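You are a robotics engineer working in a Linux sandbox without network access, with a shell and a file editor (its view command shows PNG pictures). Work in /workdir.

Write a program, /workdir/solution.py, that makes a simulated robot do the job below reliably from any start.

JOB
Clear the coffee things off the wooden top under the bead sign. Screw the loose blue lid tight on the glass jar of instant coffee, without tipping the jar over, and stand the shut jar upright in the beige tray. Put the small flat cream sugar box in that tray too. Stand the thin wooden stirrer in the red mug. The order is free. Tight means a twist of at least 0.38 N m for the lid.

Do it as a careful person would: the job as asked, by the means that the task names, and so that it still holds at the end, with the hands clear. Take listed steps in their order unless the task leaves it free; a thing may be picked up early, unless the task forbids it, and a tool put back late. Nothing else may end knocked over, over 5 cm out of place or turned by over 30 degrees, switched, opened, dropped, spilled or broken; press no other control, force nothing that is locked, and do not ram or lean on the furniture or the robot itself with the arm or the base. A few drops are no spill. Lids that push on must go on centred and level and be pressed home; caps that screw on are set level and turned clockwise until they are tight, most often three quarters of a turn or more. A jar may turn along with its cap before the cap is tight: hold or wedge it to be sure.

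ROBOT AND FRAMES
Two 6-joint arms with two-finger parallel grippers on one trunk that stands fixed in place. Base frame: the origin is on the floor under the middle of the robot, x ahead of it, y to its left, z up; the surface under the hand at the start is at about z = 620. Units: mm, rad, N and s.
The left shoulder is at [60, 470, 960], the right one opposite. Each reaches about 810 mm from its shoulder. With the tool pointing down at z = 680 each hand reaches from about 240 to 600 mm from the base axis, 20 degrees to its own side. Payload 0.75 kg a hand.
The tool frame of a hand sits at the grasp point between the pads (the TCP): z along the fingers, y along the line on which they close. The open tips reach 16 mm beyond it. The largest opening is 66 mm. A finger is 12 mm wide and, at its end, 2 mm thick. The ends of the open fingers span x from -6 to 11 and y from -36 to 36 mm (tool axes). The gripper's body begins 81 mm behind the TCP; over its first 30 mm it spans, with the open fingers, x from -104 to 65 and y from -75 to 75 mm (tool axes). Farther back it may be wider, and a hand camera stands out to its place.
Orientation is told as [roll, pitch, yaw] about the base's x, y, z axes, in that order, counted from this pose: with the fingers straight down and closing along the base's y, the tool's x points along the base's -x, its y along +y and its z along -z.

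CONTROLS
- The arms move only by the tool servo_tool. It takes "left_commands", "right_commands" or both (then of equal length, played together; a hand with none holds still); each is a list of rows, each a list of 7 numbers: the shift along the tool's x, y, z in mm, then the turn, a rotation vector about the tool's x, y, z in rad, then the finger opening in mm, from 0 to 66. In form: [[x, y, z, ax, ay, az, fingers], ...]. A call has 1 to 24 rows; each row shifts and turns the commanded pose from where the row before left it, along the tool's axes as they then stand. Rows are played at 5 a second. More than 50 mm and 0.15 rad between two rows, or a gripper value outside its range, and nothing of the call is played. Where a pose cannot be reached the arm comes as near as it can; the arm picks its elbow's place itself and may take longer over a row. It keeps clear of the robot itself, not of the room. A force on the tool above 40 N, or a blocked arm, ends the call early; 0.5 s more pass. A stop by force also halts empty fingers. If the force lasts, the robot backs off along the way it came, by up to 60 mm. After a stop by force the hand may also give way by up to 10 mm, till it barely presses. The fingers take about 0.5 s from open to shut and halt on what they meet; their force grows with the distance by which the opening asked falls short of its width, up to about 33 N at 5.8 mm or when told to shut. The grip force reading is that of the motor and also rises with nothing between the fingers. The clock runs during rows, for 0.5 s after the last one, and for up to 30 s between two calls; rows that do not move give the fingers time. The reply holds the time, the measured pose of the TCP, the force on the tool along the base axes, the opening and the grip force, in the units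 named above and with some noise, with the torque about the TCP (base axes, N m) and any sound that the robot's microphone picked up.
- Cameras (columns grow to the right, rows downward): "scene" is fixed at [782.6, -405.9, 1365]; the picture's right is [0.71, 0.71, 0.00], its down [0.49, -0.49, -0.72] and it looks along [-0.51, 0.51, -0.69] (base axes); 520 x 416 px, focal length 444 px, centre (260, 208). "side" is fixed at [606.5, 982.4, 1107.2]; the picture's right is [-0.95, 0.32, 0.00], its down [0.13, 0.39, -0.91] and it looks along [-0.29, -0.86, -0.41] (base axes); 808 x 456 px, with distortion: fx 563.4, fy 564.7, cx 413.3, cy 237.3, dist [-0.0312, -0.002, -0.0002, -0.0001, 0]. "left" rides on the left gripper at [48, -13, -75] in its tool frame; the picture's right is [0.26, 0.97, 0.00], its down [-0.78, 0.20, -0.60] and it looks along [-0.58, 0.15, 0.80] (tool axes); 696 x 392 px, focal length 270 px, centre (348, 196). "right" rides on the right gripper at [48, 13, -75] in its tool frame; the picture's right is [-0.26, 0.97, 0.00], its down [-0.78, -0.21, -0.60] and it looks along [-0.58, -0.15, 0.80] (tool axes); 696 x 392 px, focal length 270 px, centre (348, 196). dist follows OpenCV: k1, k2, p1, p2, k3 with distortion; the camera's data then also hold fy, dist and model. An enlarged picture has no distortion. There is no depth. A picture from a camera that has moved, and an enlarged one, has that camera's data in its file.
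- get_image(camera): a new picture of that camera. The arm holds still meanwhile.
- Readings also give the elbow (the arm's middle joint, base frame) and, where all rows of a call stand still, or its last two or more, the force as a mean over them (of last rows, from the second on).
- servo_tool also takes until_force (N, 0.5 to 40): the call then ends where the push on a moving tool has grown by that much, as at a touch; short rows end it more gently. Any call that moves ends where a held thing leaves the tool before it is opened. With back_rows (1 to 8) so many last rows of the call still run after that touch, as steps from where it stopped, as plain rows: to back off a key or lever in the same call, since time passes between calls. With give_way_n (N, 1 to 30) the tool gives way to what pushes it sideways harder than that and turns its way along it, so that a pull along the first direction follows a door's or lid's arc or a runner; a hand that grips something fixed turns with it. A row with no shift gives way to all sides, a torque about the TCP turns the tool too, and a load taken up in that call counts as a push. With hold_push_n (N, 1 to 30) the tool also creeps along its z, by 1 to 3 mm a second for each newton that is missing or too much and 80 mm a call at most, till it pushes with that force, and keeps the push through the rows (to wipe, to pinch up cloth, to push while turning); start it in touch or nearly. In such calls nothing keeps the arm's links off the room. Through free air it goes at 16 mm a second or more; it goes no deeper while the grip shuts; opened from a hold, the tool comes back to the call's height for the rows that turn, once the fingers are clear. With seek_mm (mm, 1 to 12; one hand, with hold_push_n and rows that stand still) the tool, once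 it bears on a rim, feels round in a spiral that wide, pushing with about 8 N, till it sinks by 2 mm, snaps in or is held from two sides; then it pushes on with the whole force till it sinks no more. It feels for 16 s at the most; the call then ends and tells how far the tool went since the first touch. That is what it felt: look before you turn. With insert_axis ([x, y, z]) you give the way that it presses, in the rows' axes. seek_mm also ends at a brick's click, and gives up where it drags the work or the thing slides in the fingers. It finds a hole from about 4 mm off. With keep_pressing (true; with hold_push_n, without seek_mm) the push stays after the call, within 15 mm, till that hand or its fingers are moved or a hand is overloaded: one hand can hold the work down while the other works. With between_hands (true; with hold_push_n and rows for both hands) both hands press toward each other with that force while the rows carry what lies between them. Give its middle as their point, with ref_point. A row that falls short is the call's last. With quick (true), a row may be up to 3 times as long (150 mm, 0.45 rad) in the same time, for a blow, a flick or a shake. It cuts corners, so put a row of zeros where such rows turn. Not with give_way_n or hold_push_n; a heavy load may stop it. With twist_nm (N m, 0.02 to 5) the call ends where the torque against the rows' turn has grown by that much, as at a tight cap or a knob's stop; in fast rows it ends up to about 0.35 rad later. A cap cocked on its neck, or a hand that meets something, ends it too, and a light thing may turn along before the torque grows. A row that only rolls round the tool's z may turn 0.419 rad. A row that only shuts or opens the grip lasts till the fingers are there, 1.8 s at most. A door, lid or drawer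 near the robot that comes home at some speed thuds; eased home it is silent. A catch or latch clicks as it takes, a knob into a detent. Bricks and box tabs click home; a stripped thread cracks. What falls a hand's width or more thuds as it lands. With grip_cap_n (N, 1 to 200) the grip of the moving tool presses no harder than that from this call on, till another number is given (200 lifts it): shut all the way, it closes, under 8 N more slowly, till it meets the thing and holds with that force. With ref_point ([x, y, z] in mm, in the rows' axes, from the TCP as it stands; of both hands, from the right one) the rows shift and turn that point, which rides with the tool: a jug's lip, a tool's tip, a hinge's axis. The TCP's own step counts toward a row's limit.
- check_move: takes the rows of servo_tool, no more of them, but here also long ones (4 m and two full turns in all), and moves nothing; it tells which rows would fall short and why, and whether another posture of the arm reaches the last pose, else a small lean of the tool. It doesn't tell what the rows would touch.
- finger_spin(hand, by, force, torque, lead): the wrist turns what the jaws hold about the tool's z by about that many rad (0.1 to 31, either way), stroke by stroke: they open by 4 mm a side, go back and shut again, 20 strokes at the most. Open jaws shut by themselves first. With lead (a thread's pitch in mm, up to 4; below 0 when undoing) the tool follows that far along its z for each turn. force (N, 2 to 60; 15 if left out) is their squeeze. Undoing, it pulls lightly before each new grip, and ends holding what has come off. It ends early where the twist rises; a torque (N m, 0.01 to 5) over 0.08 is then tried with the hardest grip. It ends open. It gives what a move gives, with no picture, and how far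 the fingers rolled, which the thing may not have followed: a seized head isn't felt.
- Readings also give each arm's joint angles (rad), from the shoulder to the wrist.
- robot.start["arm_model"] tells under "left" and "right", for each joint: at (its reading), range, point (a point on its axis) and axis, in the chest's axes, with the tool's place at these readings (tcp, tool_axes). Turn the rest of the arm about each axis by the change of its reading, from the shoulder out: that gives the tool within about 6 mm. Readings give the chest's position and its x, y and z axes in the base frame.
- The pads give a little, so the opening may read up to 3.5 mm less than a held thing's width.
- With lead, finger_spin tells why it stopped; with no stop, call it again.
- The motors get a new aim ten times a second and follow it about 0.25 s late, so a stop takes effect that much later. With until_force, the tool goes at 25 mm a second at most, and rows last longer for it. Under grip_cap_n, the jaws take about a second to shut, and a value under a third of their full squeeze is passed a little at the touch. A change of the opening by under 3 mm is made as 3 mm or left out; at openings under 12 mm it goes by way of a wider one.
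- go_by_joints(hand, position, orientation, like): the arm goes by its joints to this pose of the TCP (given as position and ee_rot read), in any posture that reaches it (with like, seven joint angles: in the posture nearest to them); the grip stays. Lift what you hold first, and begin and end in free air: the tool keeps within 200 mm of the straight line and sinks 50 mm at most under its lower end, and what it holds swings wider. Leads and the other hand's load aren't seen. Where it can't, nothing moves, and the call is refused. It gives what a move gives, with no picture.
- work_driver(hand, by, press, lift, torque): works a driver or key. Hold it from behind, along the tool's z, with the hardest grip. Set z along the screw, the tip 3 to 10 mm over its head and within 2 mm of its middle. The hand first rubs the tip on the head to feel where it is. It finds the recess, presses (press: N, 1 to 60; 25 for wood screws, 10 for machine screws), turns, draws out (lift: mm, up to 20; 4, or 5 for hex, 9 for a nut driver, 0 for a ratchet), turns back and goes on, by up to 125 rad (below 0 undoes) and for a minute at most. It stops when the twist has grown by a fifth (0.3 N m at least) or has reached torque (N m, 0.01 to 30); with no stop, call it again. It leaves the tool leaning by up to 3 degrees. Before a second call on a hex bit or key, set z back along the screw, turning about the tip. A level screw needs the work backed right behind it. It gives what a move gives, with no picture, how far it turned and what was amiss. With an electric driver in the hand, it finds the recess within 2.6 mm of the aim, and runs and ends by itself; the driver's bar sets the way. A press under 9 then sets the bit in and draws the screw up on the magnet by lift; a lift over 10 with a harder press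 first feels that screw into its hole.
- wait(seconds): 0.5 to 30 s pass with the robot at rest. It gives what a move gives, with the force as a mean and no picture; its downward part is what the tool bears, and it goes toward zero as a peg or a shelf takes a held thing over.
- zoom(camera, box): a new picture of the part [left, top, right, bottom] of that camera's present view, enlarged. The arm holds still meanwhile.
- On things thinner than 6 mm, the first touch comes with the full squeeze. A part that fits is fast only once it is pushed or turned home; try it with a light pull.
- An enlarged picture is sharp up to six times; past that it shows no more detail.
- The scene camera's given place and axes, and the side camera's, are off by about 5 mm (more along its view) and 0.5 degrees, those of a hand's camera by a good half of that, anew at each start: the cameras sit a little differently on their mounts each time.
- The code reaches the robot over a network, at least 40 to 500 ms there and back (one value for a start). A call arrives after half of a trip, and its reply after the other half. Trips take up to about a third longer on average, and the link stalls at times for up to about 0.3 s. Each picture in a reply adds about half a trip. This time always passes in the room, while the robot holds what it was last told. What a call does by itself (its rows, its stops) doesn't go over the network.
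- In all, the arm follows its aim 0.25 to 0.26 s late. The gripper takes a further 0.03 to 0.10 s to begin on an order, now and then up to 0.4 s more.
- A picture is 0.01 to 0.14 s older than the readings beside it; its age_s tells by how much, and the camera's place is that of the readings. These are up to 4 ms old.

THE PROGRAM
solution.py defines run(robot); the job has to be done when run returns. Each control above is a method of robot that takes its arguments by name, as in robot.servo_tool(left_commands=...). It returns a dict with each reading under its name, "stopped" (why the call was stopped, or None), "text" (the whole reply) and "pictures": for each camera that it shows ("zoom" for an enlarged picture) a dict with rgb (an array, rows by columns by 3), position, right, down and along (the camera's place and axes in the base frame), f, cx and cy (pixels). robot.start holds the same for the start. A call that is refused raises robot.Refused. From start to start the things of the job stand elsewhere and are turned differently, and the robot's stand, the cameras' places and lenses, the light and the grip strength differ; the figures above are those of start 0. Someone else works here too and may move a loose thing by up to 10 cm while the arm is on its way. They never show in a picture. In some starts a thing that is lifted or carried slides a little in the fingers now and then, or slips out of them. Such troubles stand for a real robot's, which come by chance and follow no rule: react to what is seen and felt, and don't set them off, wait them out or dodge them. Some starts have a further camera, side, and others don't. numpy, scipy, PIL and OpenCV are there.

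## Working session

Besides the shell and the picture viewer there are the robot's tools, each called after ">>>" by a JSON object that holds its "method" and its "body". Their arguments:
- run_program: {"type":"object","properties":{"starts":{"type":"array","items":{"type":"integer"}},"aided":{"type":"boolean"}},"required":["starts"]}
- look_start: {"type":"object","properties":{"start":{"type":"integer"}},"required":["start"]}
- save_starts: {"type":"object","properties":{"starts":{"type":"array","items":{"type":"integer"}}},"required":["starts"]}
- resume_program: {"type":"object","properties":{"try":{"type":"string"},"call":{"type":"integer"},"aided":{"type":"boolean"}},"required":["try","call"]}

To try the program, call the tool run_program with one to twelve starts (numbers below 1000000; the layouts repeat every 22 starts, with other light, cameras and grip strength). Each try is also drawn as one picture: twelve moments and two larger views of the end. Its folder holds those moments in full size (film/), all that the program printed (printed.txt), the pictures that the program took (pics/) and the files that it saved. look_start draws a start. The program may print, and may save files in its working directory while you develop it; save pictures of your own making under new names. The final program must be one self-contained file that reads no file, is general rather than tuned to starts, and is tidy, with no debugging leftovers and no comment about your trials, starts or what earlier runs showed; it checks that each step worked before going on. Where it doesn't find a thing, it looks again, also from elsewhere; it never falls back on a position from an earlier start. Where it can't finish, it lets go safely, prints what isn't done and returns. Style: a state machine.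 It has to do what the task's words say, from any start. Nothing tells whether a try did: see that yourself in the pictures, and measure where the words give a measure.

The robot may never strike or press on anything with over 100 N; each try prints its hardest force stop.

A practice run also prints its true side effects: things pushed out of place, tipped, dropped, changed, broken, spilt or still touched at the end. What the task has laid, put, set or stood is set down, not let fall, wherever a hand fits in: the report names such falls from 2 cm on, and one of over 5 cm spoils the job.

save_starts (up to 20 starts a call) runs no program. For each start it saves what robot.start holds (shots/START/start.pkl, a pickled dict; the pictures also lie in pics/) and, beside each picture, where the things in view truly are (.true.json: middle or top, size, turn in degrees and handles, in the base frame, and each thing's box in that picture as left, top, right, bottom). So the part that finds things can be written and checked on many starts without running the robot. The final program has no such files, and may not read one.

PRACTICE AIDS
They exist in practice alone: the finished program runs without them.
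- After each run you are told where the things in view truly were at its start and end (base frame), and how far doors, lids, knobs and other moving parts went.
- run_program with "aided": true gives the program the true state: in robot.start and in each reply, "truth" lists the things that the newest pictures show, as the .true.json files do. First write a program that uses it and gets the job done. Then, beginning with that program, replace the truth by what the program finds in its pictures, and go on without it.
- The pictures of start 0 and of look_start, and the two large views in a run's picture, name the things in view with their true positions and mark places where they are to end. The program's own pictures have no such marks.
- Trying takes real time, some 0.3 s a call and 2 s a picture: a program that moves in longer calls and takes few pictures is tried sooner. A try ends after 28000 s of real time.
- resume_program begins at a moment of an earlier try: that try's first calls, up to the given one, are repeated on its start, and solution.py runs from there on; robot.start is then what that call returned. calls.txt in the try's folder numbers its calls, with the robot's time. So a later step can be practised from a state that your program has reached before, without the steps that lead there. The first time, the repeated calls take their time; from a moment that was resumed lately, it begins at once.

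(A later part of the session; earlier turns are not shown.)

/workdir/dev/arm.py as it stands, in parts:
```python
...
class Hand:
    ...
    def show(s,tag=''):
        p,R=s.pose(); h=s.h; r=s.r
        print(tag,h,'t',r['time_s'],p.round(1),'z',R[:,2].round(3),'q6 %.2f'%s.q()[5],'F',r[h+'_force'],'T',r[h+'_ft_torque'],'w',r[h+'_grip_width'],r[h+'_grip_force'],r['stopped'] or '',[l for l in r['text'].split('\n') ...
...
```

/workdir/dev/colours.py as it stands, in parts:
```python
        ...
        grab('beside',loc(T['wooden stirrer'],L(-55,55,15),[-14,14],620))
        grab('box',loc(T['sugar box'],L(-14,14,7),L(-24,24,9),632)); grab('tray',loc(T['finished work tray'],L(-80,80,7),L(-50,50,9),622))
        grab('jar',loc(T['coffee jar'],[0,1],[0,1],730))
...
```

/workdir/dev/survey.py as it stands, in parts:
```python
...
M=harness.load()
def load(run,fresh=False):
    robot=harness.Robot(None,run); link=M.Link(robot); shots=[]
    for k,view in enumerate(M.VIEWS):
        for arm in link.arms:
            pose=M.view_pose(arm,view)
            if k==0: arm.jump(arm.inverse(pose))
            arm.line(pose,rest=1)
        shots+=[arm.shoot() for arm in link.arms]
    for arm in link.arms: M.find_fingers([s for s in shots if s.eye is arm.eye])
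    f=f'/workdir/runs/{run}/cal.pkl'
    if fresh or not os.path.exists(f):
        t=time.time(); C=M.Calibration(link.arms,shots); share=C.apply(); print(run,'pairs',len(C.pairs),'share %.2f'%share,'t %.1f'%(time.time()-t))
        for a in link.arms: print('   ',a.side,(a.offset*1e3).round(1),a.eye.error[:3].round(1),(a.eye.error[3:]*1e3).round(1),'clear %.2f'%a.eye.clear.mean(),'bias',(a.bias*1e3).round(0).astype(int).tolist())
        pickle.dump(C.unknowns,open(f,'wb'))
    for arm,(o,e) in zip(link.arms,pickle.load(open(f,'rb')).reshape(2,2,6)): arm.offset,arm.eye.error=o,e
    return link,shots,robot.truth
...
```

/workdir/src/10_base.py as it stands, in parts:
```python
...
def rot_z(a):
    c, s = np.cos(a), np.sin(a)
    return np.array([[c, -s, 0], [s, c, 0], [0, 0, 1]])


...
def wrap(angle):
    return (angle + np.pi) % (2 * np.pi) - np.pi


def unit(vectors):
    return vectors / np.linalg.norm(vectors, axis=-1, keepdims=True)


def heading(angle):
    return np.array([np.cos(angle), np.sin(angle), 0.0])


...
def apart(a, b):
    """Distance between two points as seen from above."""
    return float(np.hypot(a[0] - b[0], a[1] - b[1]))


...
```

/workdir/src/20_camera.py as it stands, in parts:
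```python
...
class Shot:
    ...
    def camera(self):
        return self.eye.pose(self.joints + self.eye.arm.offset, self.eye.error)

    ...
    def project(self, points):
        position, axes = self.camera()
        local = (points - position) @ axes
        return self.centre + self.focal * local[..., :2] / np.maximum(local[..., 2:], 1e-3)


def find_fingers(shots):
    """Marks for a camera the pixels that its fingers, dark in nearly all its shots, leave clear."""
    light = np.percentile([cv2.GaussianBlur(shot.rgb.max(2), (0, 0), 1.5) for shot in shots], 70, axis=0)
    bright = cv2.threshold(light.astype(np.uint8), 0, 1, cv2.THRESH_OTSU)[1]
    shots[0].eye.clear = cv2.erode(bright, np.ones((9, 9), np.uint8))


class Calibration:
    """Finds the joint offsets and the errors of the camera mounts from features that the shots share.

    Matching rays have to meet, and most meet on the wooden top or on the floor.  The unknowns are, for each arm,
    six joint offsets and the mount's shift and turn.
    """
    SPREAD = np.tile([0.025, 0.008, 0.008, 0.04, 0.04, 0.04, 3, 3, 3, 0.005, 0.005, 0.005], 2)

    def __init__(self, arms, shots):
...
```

View /workdir/dev/t.png

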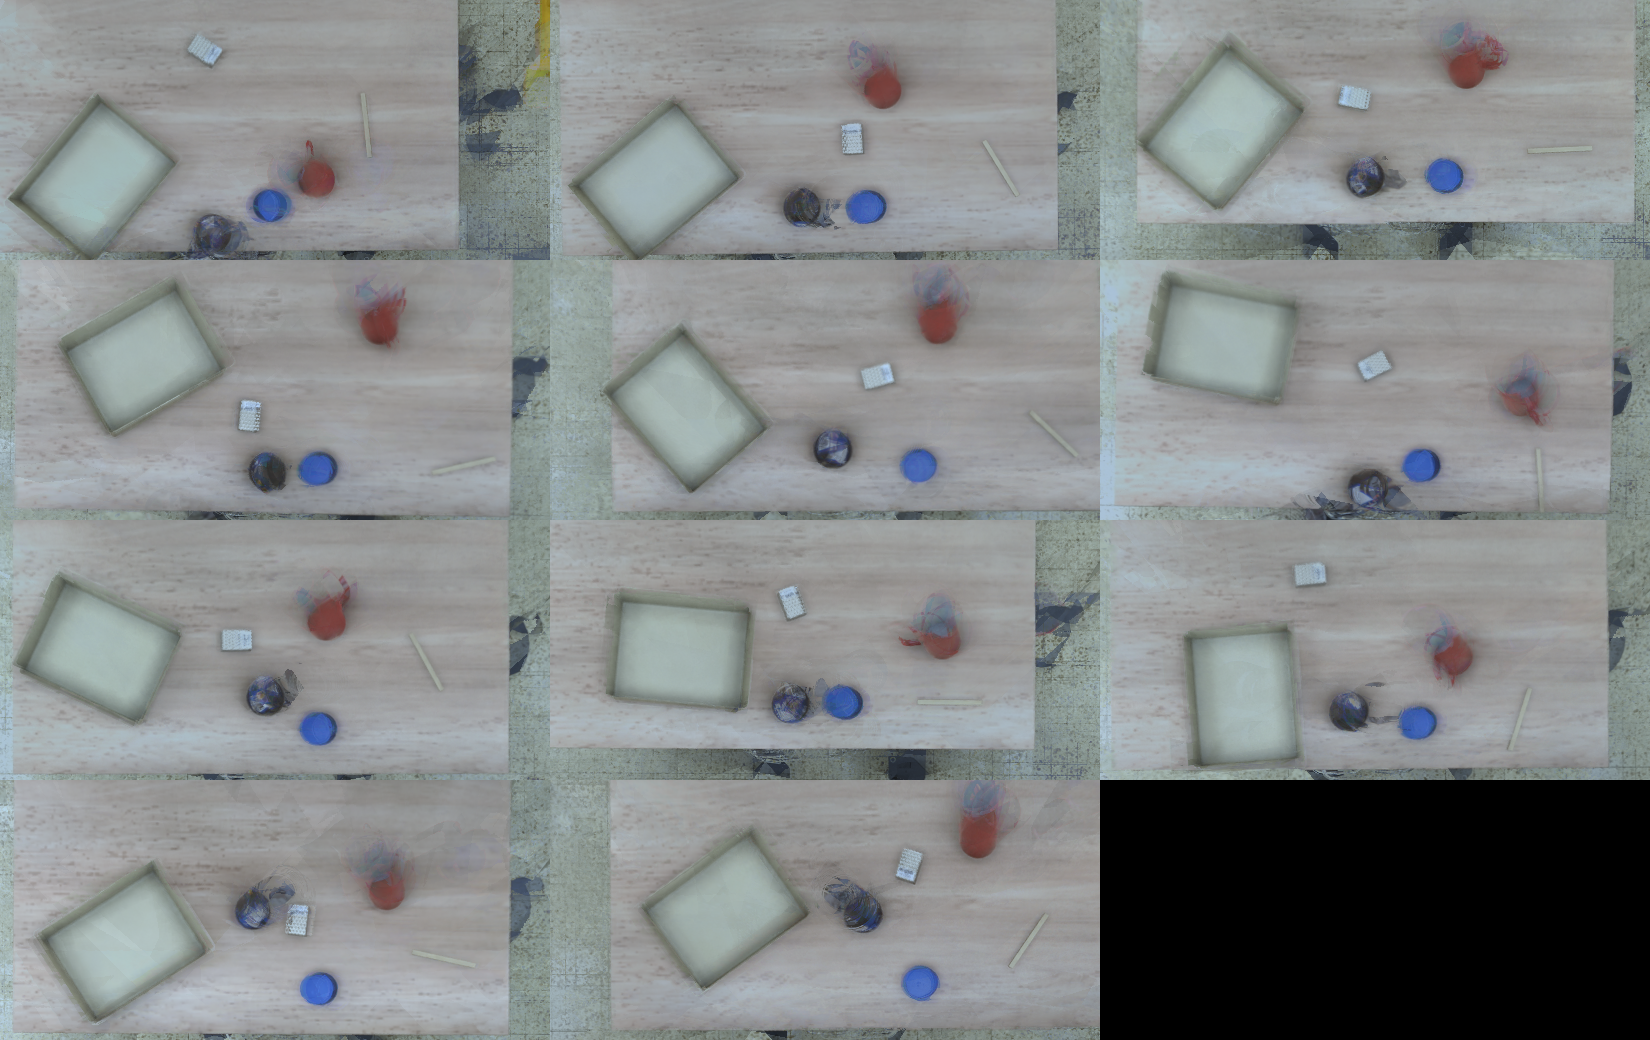

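```bash
cd /workdir; python3 - <<'EOF'
import re
s=open('src/20_camera.py').read()
s=s.replace('''        return self.centre + self.focal * local[..., :2] / np.maximum(local[..., 2:], 1e-3)
''','''        return self.centre + self.focal * local[..., :2] / np.maximum(local[..., 2:], 1e-3)

    def sample(self, image, pixels):
        """An image's values at a table of pixels, and which of these pixels are in sight."""
        pixels = pixels.clip(-1e4, 1e4).astype(np.float32)
        return (cv2.remap(image, pixels, None, cv2.INTER_LINEAR),
                cv2.remap(self.eye.clear, pixels, None, cv2.INTER_NEAREST) > 0)

    def tints(self, blur):
        """How much lighter, redder and yellower than the wood each pixel is, as logarithms."""
        ratio = (cv2.GaussianBlur(self.rgb.astype(np.float32), (0, 0), blur) + 4) / (self.eye.wood + 4)
        red, green, blue = np.log(ratio, dtype=np.float32).transpose(2, 0, 1)
        return (red + green + blue) / 3, red - green, green - blue
''')
a=s.index('def find_fingers'); b=s.index('class Calibration')
s=s[:a]+'''def learn_look(eye, shots):
    """Learns which pixels the fingers, dark in nearly all shots, leave clear, and the colour of the wood."""
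    light = np.percentile([cv2.GaussianBlur(shot.rgb.max(2), (0, 0), 1.5) for shot in shots], 70, axis=0)
    bright = cv2.threshold(light.astype(np.uint8), 0, 1, cv2.THRESH_OTSU)[1]
    eye.clear = cv2.erode(bright, np.ones((9, 9), np.uint8))
    x, y = np.mgrid[300:680:4, -300:200:4]
    samples = [shot.sample(shot.rgb, shot.project(np.dstack([x, y, np.full(x.shape, TABLE)]))) for shot in shots]
    eye.wood = np.median(np.vstack([colours[seen] for colours, seen in samples]), axis=0)


'''+s[b:]
open('src/20_camera.py','w').write(s)
s=open('dev/survey.py').read()
s=s.replace("M.find_fingers([s for s","M.learn_look(arm.eye,[s for s")
open('dev/survey.py','w').write(s)
EOF
cat > src/30_things.py <<'EOF'

# ------------------------------------------------------------------------------------------------------ things

def ramp(value, zero, one):
    return np.clip((value - zero) / (one - zero), 0, 1)


# Each of these rates pixels from 0 to 1 by their tints against the wood.

def is_wood(light, red, yellow):
    return ramp(np.hypot(red, yellow), 0.09, 0.04) * ramp(light, -0.6, -0.4)


def is_blue(light, red, yellow):
    return ramp(yellow, -0.15, -0.45) * ramp(light, -1.0, -0.7)


def is_red(light, red, yellow):
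    return ramp(red, 0.05, 0.35)


def is_mug(light, red, yellow):
    grey = ramp(red, -0.04, -0.09) * ramp(yellow, -0.03, -0.08) * ramp(yellow, -0.35, -0.25) * ramp(light, -0.8, -0.5)
    return np.maximum(is_red(light, red, yellow), 0.6 * grey)


def is_coffee(light, red, yellow):
    return ramp(light, -0.2, -0.55) * ramp(red, 0.25, 0.1) * (1 - is_blue(light, red, yellow))


def is_cream(light, red, yellow):
    return ramp(red, -0.03, -0.09) * ramp(yellow, -0.01, -0.05) * ramp(yellow, -0.25, -0.15) * ramp(light, -0.2, 0.0)


def is_beige(light, red, yellow):
    return ramp(red, -0.03, -0.08) * ramp(yellow, -0.06, -0.02) * ramp(light, -0.6, -0.3)


def is_straw(light, red, yellow):
    return ramp(yellow - red, 0.01, 0.06) * ramp(red, -0.11, -0.07) * ramp(light, -0.4, -0.2)


@dataclass(frozen=True)
class Thing:
    """An upright prism over a rectangle with rounded corners: half its straight sides, and the corners' radius."""
    name: str
    half: tuple
    radius: float
    height: float
    body: object = None                 # rates the pixels that may belong to it
    edge: object = None                 # rates the pixels just inside its outline
    x: float = 0.0
    y: float = 0.0
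    yaw: float = 0.0
    foot: float = TABLE

    @property
    def base(self):
        return np.array([self.x, self.y, self.foot])

    @property
    def top(self):
        return np.array([self.x, self.y, self.foot + self.height])

    def at(self, point, **changes):
        return replace(self, x=float(point[0]), y=float(point[1]), **changes)

    def outside(self, points):
        """How far points lie outside its footprint; below zero inside."""
        beyond = np.abs((points[..., :2] - self.base[:2]) @ rot_z(self.yaw)[:2, :2]) - self.half
        return np.linalg.norm(np.maximum(beyond, 0), axis=-1) + np.minimum(beyond.max(-1), 0) - self.radius

    def ring(self, level, grow=0.0):
        """Points round its outline, so far above its foot."""
        angles = (np.arange(48) + 0.5) * np.pi / 24
        normals = np.c_[np.cos(angles), np.sin(angles)]
        flat = np.sign(normals) * self.half + normals * (self.radius + grow)
        return np.c_[flat, np.full(48, level)] @ rot_z(self.yaw).T + self.base


LID = Thing("lid", (0, 0), 32.5, 26.0, is_blue, is_blue)
JAR = Thing("jar", (0, 0), 40.0, 163.0, is_coffee, is_coffee)
MUG = Thing("mug", (0, 0), 39.0, 95.0, is_mug, is_red)
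BOX = Thing("sugar box", (29, 19), 1.0, 12.0, is_cream, is_cream)
STIRRER = Thing("stirrer", (64, 4), 1.0, 4.0, is_straw, is_straw)
TRAY = Thing("tray", (120, 90), 10.0, 40.0, is_beige, is_beige)

CELL = 2.0
GRID = np.mgrid[150:790:CELL, -560:700:CELL].transpose(1, 2, 0)


def plan_view(shots, rate, level):
    """The mean rating that the shots give each cell of the grid at that height, and which cells they show."""
    total, count = np.zeros(GRID.shape[:2], np.float32), np.zeros(GRID.shape[:2], np.float32)
    points = np.dstack([GRID, np.full(GRID.shape[:2], level)])
    for shot in shots:
        rating, seen = shot.sample(rate(*shot.tints(1.0)), shot.project(points))
        weight = seen * np.minimum(1, 400 / np.linalg.norm(points - shot.camera()[0], axis=-1)) ** 3
        total += rating * weight
        count += weight
    return total / np.maximum(count, 1e-6), (count > 0).astype(np.float32)


def average(view, mask):
    """The mean of a plan view over a mask, for each place of the mask; what is mostly unseen rates low."""
    rating, seen = (cv2.filter2D(layer, -1, (mask / mask.sum()).astype(np.float32), borderType=cv2.BORDER_CONSTANT)
                    for layer in view)
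    return rating / np.maximum(seen, 0.8)


def spot(thing, shots, within=np.inf):
    """The likeliest place of a thing, at most so far from where it was: filled with its colour, with wood round it."""
    def is_ground(*tints):
        ground = is_wood(*tints) if thing.foot == TABLE else is_beige(*tints)
        return ground * (1 - thing.body(*tints))

    levels = np.linspace(0, min(thing.height, 110), 3) if thing.height > 20 else [thing.height / 2]
    inside = [plan_view(shots, thing.body, thing.foot + level) for level in levels]
    ground = plan_view(shots, is_ground, thing.foot)
    reach = (np.hypot(*thing.half) + thing.radius + 24) // CELL * CELL
    cells = np.mgrid[-reach:reach + 1:CELL, -reach:reach + 1:CELL].transpose(1, 2, 0)
    allowed = (np.linalg.norm(GRID - thing.base[:2], axis=-1) <= within) & (GRID[..., 0] > 220) & (GRID[..., 0] < 730)
    best = 0.0, thing
    for yaw in np.arange(0, np.pi, np.pi / 48) if any(thing.half) else [thing.yaw]:
        outside = thing.at((0, 0), yaw=yaw).outside(cells)
        around = (outside > 4) & (outside < 20)
        one_side = cells @ heading(yaw + np.pi / 2)[:2] > 0
        sides = [around & one_side, around & ~one_side] if thing.height < 20 else [around]
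        score = (np.mean([average(view, outside < 0) for view in inside], axis=0)
                 * np.sqrt(np.min([average(ground, side) for side in sides], axis=0).clip(0)) * allowed)
        cell = np.unravel_index(score.argmax(), score.shape)
        if score[cell] > best[0]:
            best = float(score[cell]), thing.at(GRID[cell], yaw=yaw)
    return best


def outline(thing, shot):
    """Points of a thing on its silhouette in a shot, and the silhouette's outward normals there."""
    corners = np.vstack([thing.ring(0), thing.ring(thing.height)])
    hull = corners[cv2.convexHull(shot.project(corners).astype(np.float32), returnPoints=False)[:, 0]]
    hull = np.vstack([hull, hull[:1]])
    pixels = shot.project(hull)
    sides = np.diff(pixels, axis=0)
    run = np.r_[0, np.linalg.norm(sides, axis=1).cumsum()]
    marks = (np.arange(120) + 0.5) / 120 * run[-1]
    normals = unit(sides[np.searchsorted(run, marks) - 1] @ [[0, -1], [1, 0]])
    return np.array([np.interp(marks, run, coordinate) for coordinate in hull.T]).T, normals


def refine(thing, shots, span=6.0):
    """Shifts and turns a thing till its silhouette lies on the edges in the shots; tells what share of it does."""
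    images = [thing.edge(*shot.tints(0.7)) for shot in shots]
    size = np.hypot(*thing.half)
    for step in (span / 4, span / 12, span / 36):
        shifts = np.arange(-4, 5) * step
        turns = shifts[1:-1] / size if size else np.zeros(1)
        trials = np.array(list(itertools.product(shifts, shifts, turns)))
        contrasts = []
        for shot, image in zip(shots, images):
            points, normals = outline(thing, shot)
            moved = points + (trials * [1, 1, 0])[:, None] + trials[:, 2, None, None] * np.cross(UP, points - thing.base)
            pixels = shot.project(moved)
            across = normals * max(1.2, step * shot.focal / np.linalg.norm(thing.base - shot.camera()[0]))
            (inner, seen), (outer, also) = shot.sample(image, pixels - across), shot.sample(image, pixels + across)
            contrasts.append((inner - outer)[:, (seen & also).all(0)])
        contrast = np.hstack(contrasts)
        if contrast.shape[1] < 50:
            return 0.0, thing
        best = contrast.sum(1).argmax()
        thing = thing.at(thing.base + trials[best], yaw=thing.yaw + trials[best, 2])
    return float((contrast[best] > 0.15).mean()), thing

EOF
cat > dev/test_find.py <<'EOF'
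from survey import *
NAMES={'lid':'lid','jar':'coffee jar','mug':'mug','sugar box':'sugar box','stirrer':'wooden stirrer','tray':'finished work tray'}
def true_thing(k,T):
    t=T[NAMES[k.name]]; c=np.array(t['centre']); yaw=np.radians(t['yaw'])
    if k.name=='mug': c=c-19.3*M.heading(yaw)
    if k.name=='sugar box': yaw+=np.pi/2
    return k.at(c,yaw=yaw)
def err(a,b): return '%5.1f %5.1f %3.0f'%(a.x-b.x,a.y-b.y,np.degrees(M.wrap(2*(a.yaw-b.yaw))/2) if any(a.half) else 0)
if __name__=='__main__':
  for s in range(11):
    link,shots,T=load(f'039_start{s}'); line=f'{s:2d}'; t=time.time()
    for k in (M.LID,M.JAR,M.MUG,M.BOX,M.STIRRER,M.TRAY):
        tr=true_thing(k,T); sc,f=M.spot(k,shots); q,g=M.refine(f,shots)
        line+=f' |{k.name[:3]} {sc:.2f} {M.apart(f.base,tr.base):3.0f} {q:.2f} {err(g,tr)}'
    print(line,'%.0fs'%(time.time()-t))
EOF
python3 dev/test_find.py
```

```text
 0 |lid 0.64   2 0.81  -0.8   1.0   0 |jar 0.53   3 0.37  -3.2   0.0   0 |mug 0.50   3 0.62   0.6   3.5   0 |sug 0.82   1 0.59  -2.7   3.0   2 |sti 0.87   2 0.91   1.0   2.7  -0 |tra 0.63  14 0.47  10.5 -10.7   0 12s
 1 |lid 0.66   6 0.76  -2.8   1.3   0 |jar 0.66   5 0.36  -5.5  -2.2   0 |mug 0.57   5 0.74   0.7   6.2   0 |sug 0.86   6 0.51  -4.2   3.2   1 |sti 0.90   4 1.00   0.3   2.8   0 |tra 0.64  10 0.49   2.3 -12.5   1 11s
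 2 |lid 0.76   8 0.76   7.7  -2.8   0 |jar 0.63   8 0.32  10.0  -0.3   0 |mug 0.52   7 0.67  10.0  -3.1   0 |sug 0.74  11 0.52   6.8  -4.5  -1 |sti 0.86   8 0.91   7.0  -2.0  -0 |tra 0.64   8 0.69   5.5  -1.2  -0 11s
 3 |lid 0.61   8 0.59  -6.0  -1.0   0 |jar 0.67   5 0.30  -5.3   2.2   0 |mug 0.55  21 0.47 -10.0  -5.0   0 |sug 0.84   5 0.53  -3.5  -3.5  -1 |sti 0.87  11 1.00 -10.8  -2.2  -1 |tra 0.67   6 0.57  -1.3  -7.3  -2 11s
 4 |lid 0.76   3 0.83  -1.0   0.5   0 |jar 0.65   2 0.40   1.0   0.7   0 |mug 0.54   8 0.84   0.9   3.2   0 |sug 0.86   3 0.44   0.8   6.0   0 |sti 0.95   2 1.00   0.8   1.7   1 |tra 0.63   5 0.70  -2.0   0.7   1 11s
 5 |lid 0.75   2 0.69   0.0  -6.7   0 |jar 0.57   6 0.51   0.2  -3.7   0 |mug 0.46  10 0.81  -3.5  -8.5   0 |sug 0.82   7 0.57   0.3  -6.2  -0 |sti 0.83   5 0.98  -3.8  -3.8  -1 |tra 0.68  18 0.65   6.2  -7.8  -1 11s
 6 |lid 0.73   8 0.76  -6.8   0.2   0 |jar 0.63   7 0.37  -4.7  -1.0   0 |mug 0.53   5 0.76  -3.4   2.0   0 |sug 0.93   5 0.49  -7.7   1.3   0 |sti 0.94   7 1.00  -6.0   1.2  -0 |tra 0.69   5 0.71  -7.5   0.2  -0 11s
 7 |lid 0.60   6 0.67  -5.7  -1.7   0 |jar 0.55   4 0.32  -4.2   1.0   0 |mug 0.48   7 0.80  -5.3  -0.3   0 |sug 0.83   5 0.41  -7.8  -1.2   0 |sti 0.73   7 0.99  -6.8  -0.8  -0 |tra 0.63   5 0.44  -3.7  -1.0   3 11s
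 8 |lid 0.71   6 0.60   5.7   0.7   0 |jar 0.67   4 0.38   2.8   0.5   0 |mug 0.47   3 0.77   6.1   1.8   0 |sug 0.85   7 0.48   0.5   1.2   3 |sti 0.90   7 1.00   5.7   1.2   0 |tra 0.65  15 0.35  20.8   5.8  -2 11s
 9 |lid 0.79   6 0.70  -6.8  -2.2   0 |jar 0.56   6 0.32  -4.8  -9.0   0 |mug 0.47   7 0.70  -4.6  -2.0   0 |sug 0.65   6 0.40  -7.2  -4.2   0 |sti 0.92   8 0.96  -8.5  -0.3  -0 |tra 0.62   9 0.52   0.5  -0.3  -1 11s
10 |lid 0.78   6 0.78   6.3  -2.5   0 |jar 0.63   9 0.31   7.3  -0.2   0 |mug 0.56   5 0.75   9.5  -0.8   0 |sug 0.75   9 0.43   5.0  -1.8  -0 |sti 0.94   9 0.99   6.5  -1.7  -0 |tra 0.60   9 0.71   1.0   1.7   0 11s
```

```bash
cd /workdir; ls; ls src dev; wc -l src/*; ls runs | tail -20
```

```text
dev
pics
rec
runs
shots
solution.py
src
start0
dev:
__pycache__
arm.py
calib.py
colours.py
fit.py
fit2.py
harness.py
last.sh
layouts.py
lib.py
m_scene0.png
m_scene1.png
mont.py
plot.py
sfm.py
survey.py
t.png
test_find.py
truth.py

src:
10_base.py
20_camera.py
30_things.py
  281 src/10_base.py
  158 src/20_camera.py
  172 src/30_things.py
  611 total
030_start0
031_start0
032_start0
033_start0
034_start0
035_start0
036_start0
037_start0
038_start0
039_start0
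039_start1
039_start10
039_start2
039_start3
039_start4
039_start5
039_start6
039_start7
039_start8
039_start9
```

```bash
cd /workdir; cat src/10_base.py
```

```text
"""Clears the coffee things off the wooden top.

The robot first photographs the top with both hand cameras, calibrates its arms on these pictures and finds the
things.  A state machine then screws the lid on the jar (the left hand turns, the right one wedges the jar), stands
the jar in the tray, lays the sugar box beside it and stands the stirrer in the mug.  Units: mm, rad, N.
"""
import itertools
from dataclasses import dataclass, replace

import cv2
import numpy as np
from scipy.spatial.transform import Rotation

TABLE = 620.0                       # height of the wooden top
UP = np.array([0.0, 0.0, 1.0])
OPEN = 66.0                         # widest finger opening
TIP = 16.0                          # the fingertips reach this far beyond the TCP


class Setback(Exception):
    """A step did not go as planned; the state machine looks again and decides anew."""


# ---------------------------------------------------------------------------------------------------- geometry

def rot_x(a):
    c, s = np.cos(a), np.sin(a)
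    return np.array([[1, 0, 0], [0, c, -s], [0, s, c]])


def rot_y(a):
    c, s = np.cos(a), np.sin(a)
    return np.array([[c, 0, s], [0, 1, 0], [-s, 0, c]])


def rot_z(a):
    c, s = np.cos(a), np.sin(a)
    return np.array([[c, -s, 0], [s, c, 0], [0, 0, 1]])


def from_rotvec(vector):
    return Rotation.from_rotvec(vector).as_matrix()


def to_rotvec(matrix):
    return Rotation.from_matrix(matrix).as_rotvec()


def wrap(angle):
    return (angle + np.pi) % (2 * np.pi) - np.pi


def unit(vectors):
    return vectors / np.linalg.norm(vectors, axis=-1, keepdims=True)


def heading(angle):
    return np.array([np.cos(angle), np.sin(angle), 0.0])


def at_height(point, z):
    return np.array([point[0], point[1], z], float)


def apart(a, b):
    """Distance between two points as seen from above."""
    return float(np.hypot(a[0] - b[0], a[1] - b[1]))


DOWN = np.diag([-1.0, 1.0, -1.0])   # tool axes with the fingers straight down


def tool_axes(roll, pitch, yaw):
    return rot_z(yaw) @ rot_y(pitch) @ rot_x(roll) @ DOWN


# -------------------------------------------------------------------------------------------------------- arms

class Chain:
    """Kinematics of one arm.

    A pose is (position, axes) of the TCP.  A stance is [x, y, z, lean, swing], a pose whose fingers close along a
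    level line: lean tips the fingers outward from straight down, and swing turns that outward direction away from
    the line that leads from the shoulder to the TCP.
    """
    UPPER, CRANK, FORE, HAND = np.hypot(60, 300), np.arctan2(60, 300), 300.0, 199.7
    FLANGE = np.array([[0.0, 0, 1], [0, 1, 0], [-1, 0, 0]])
    LOWEST = np.array([-2.9, -1.7, 0.1, -2.85, -1.7, -2.85])      # joint ranges with room for friction and offsets
    HIGHEST = np.array([2.9, 1.16, 3.0, 2.85, 2.05, 2.85])
    REACH = 563.0                                                 # of the wrist, from the shoulder

    def __init__(self, side):
        self.side = side
        self.sign = 1 if side == "right" else -1
        self.shoulder = np.array([60.0, -470.0 * self.sign, 960.0])

    def links(self, q):
        """The pose at joint angles q, and a point on the axis and the axis of each joint."""
        waist = rot_z(self.sign * q[0])
        upper = waist @ rot_y(q[1])
        fore = upper @ rot_y(q[2] - np.pi / 2)
        bent = fore @ rot_x(self.sign * q[3])
        hand = bent @ rot_y(q[4]) @ rot_x(self.sign * q[5])
        elbow = self.shoulder + upper @ [60, 0, 300]
        wrist = elbow + fore[:, 0] * self.FORE
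        points = np.array([self.shoulder, self.shoulder, elbow, wrist, wrist, wrist])
        axes = np.array([self.sign * UP, upper[:, 1], fore[:, 1], self.sign * fore[:, 0], bent[:, 1],
                         self.sign * hand[:, 0]])
        return (wrist + hand[:, 0] * self.HAND, hand @ self.FLANGE), points, axes

    def forward(self, q):
        return self.links(q)[0]

    def inverse(self, pose, near=np.zeros(6)):
        """Joint angles for a pose, with the forearm's roll as close as can be to that in near."""
        position, axes = pose
        wrist = position - self.HAND * axes[:, 2] - self.shoulder
        azimuth, out = np.arctan2(wrist[1], wrist[0]), np.hypot(wrist[0], wrist[1])
        cos = np.clip((wrist @ wrist - self.UPPER ** 2 - self.FORE ** 2) / (2 * self.UPPER * self.FORE), -1, 1)
        bend = np.arccos(cos)
        rise = np.arctan2(out, wrist[2]) - np.arctan2(self.FORE * np.sin(bend), self.UPPER + self.FORE * cos)
        m = (rot_z(azimuth) @ rot_y(rise + bend - np.pi / 2)).T @ axes @ self.FLANGE.T
        roll = self.sign * np.arctan2(m[1, 0], -m[2, 0]) if abs(m[0, 0]) < 1 - 1e-8 else near[3]
        if abs(wrap(roll + np.pi) - near[3]) < abs(roll - near[3]):
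            roll = wrap(roll + np.pi)
        m = rot_x(self.sign * roll).T @ m
        return np.array([self.sign * azimuth, rise - self.CRANK, bend + self.CRANK, roll,
                         np.arctan2(-m[2, 0], m[0, 0]), self.sign * np.arctan2(-m[1, 2], m[1, 1])])

    def allows(self, pose, q):
        stretch = np.linalg.norm(pose[0] - self.HAND * pose[1][:, 2] - self.shoulder)
        return stretch <= self.REACH and (q >= self.LOWEST).all() and (q <= self.HIGHEST).all()

    def azimuth(self, point):
        return np.arctan2(point[1] - self.shoulder[1], point[0] - self.shoulder[0])

    def pose_of(self, stance):
        return np.array(stance[:3]), rot_z(self.azimuth(stance) + stance[4]) @ rot_y(-stance[3]) @ DOWN


class Link:
    """The robot with its newest readings and both arms."""

    def __init__(self, robot):
        self.robot, self.reply = robot, robot.start
        self.left, self.right = Arm(self, "left"), Arm(self, "right")
        self.arms = (self.left, self.right)

    def call(self, tool, **arguments):
        """Runs a tool that gives readings and tells why it was stopped, if it was."""
        try:
            self.reply = getattr(self.robot, tool)(**arguments)
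        except self.robot.Refused as refusal:
            raise Setback(f"{tool} was refused: {refusal}") from refusal
        if self.reply["stopped"]:
            for arm in self.arms:
                arm.command, arm.lead, arm.load = arm.read_pose(), np.zeros(6), 0.0
        return self.reply["stopped"]


class Arm(Chain):
    """One arm, driven to true poses in spite of its encoder offsets, soft joints and friction."""
    STIFFNESS = np.array([43, 265, 227, 10.4, 37, 10.4])          # N m / rad

    def __init__(self, link, side):
        super().__init__(side)
        self.link = link
        self.offset = np.zeros(6)           # true joint angles less their readings
        self.command = self.read_pose()     # the pose that the servo aims at, in its own terms
        self.lead = np.zeros(6)             # how far that aim runs ahead of the joints to overcome friction
        self.bias = np.zeros((2, 6))        # learnt part of the joints' lag, when rising and when falling
        self.load = 0.0                     # downward force to exert; below zero, a weight to bear
        self.opening = OPEN
        self.eye = Eye(self, link.robot.start["pictures"][side])

    def reading(self, name):
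        return np.array(self.link.reply[f"{self.side}_{name}"], float)

    def read_pose(self):
        return self.reading("position"), tool_axes(*self.reading("ee_rot"))

    def read_joints(self, pose=None):
        """Joint readings, sharpened by the pose reading where the wrist is not stretched."""
        coarse = np.delete(self.reading("joint angles"), 2)
        fine = self.inverse(pose or self.read_pose(), coarse)
        if abs(fine[4]) < 0.3:
            fine[5] += wrap(fine[3] - coarse[3]) * np.cos(fine[4])
            fine[3] = coarse[3]
        return fine

    def joints(self):
        return self.read_joints() + self.offset

    def pose(self):
        return self.forward(self.joints())

    def width(self):
        return float(self.reading("grip_width"))

    def lag(self, q):
        """By how much the joints come to rest beyond their aim, after rising and after falling."""
        points = self.links(q)[1]
        out = apart(points[3], points[0]) - 330
        return self.bias + [[-0.0025, 0.002 + 2e-5 * out, -0.003, -0.002, -0.004, -0.003],
                            [0.0025, 0.033 + 5e-5 * out, 0.011, 0.002, 0.005, 0.003]]

    def aim(self, q):
        """The pose to command so that the joints rest at q and the tool exerts its load."""
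        (position, _), points, axes = self.links(q)
        torques = np.cross(axes, position - points) @ UP * -self.load / 1000
        return self.forward(q - self.offset + self.lead + torques / self.STIFFNESS)

    def play(self, aims, rest=0, **options):
        """Commands these poses one after the other, then rests for so many rows; tells why it was stopped."""
        rows = []
        for position, axes in aims:
            shift, turn = position - self.command[0], to_rotvec(self.command[1].T @ axes)
            count = int(max(np.linalg.norm(shift) / 49, np.linalg.norm(turn) / 0.148)) + 1
            for i in range(count):
                frame = self.command[1] @ from_rotvec(turn * i / count)
                rows.append([*(frame.T @ shift / count).tolist(), *(turn / count).tolist(), self.opening])
            self.command = position, axes
        rows += [[0, 0, 0, 0, 0, 0, self.opening]] * rest
        for first in range(0, len(rows), 24):
            stopped = self.link.call("servo_tool", **{f"{self.side}_commands": rows[first:first + 24]}, **options)
            if stopped:
                return stopped
        return None

    def follow(self, poses, rest=0, free=True):
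        """Goes through true poses.  In free air it also learns from where the joints end."""
        passed, aims, trend = self.joints(), [], np.zeros(6)
        for pose in poses:
            q = self.inverse(pose, passed)
            moves = np.abs(q - passed) > 0.0007
            trend = np.where(moves, np.sign(q - passed), trend)
            rising, falling = self.lag(q)
            self.lead = np.where(moves, np.where(trend > 0, -rising, -falling), self.lead)
            passed = np.where(moves, q, passed)
            aims.append(self.aim(q))
        stopped = self.play(aims, rest)
        if stopped:
            raise Setback(f"the {self.side} arm was stopped: {stopped}")
        if free:
            miss = np.clip(self.joints() - q, -0.006, 0.006)
            self.bias = np.clip(self.bias + 0.5 * miss * [trend > 0, trend < 0], -0.008, 0.008)

    def line(self, pose, step=35.0, **options):
        """Goes straight to a pose, by so many mm a row."""
        position, axes = self.pose()
        shift, turn = pose[0] - position, to_rotvec(axes.T @ pose[1])
        count = int(max(np.linalg.norm(shift) / step, np.linalg.norm(turn) / 0.11)) + 1
        self.follow([(position + shift * t, axes @ from_rotvec(turn * t)) for t in np.arange(1, count + 1) / count],
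                    **options)

    def settle(self, pose, tolerance=1.0, tries=5):
        """Corrects the last millimetres till the TCP rests at the pose."""
        for _ in range(tries):
            if np.abs(self.pose()[0] - pose[0]).max() < tolerance:
                break
            self.follow([pose], rest=1)

    def jump(self, q):
        """Goes by the joints to true angles q, through free air."""
        position, axes = self.forward(q - self.offset)
        stopped = self.link.call("go_by_joints", hand=self.side, position=position.tolist(),
                                 orientation=Rotation.from_matrix(axes @ DOWN).as_euler("xyz").tolist(),
                                 like=np.insert(q - self.offset, 2, 0).tolist())
        if stopped:
            raise Setback(f"the {self.side} arm was stopped: {stopped}")
        self.command, self.lead = (position, axes), q - self.joints()

    def grip(self, opening, force=200):
        """Moves the fingers, which press no harder than force, and gives their width."""
        self.opening = float(opening)
        self.play([], rest=3, grip_cap_n=force)
        return self.width()

    def shoot(self):
        return Shot(self.eye, self.link.robot.get_image(camera=self.side)["pictures"][self.side])
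```

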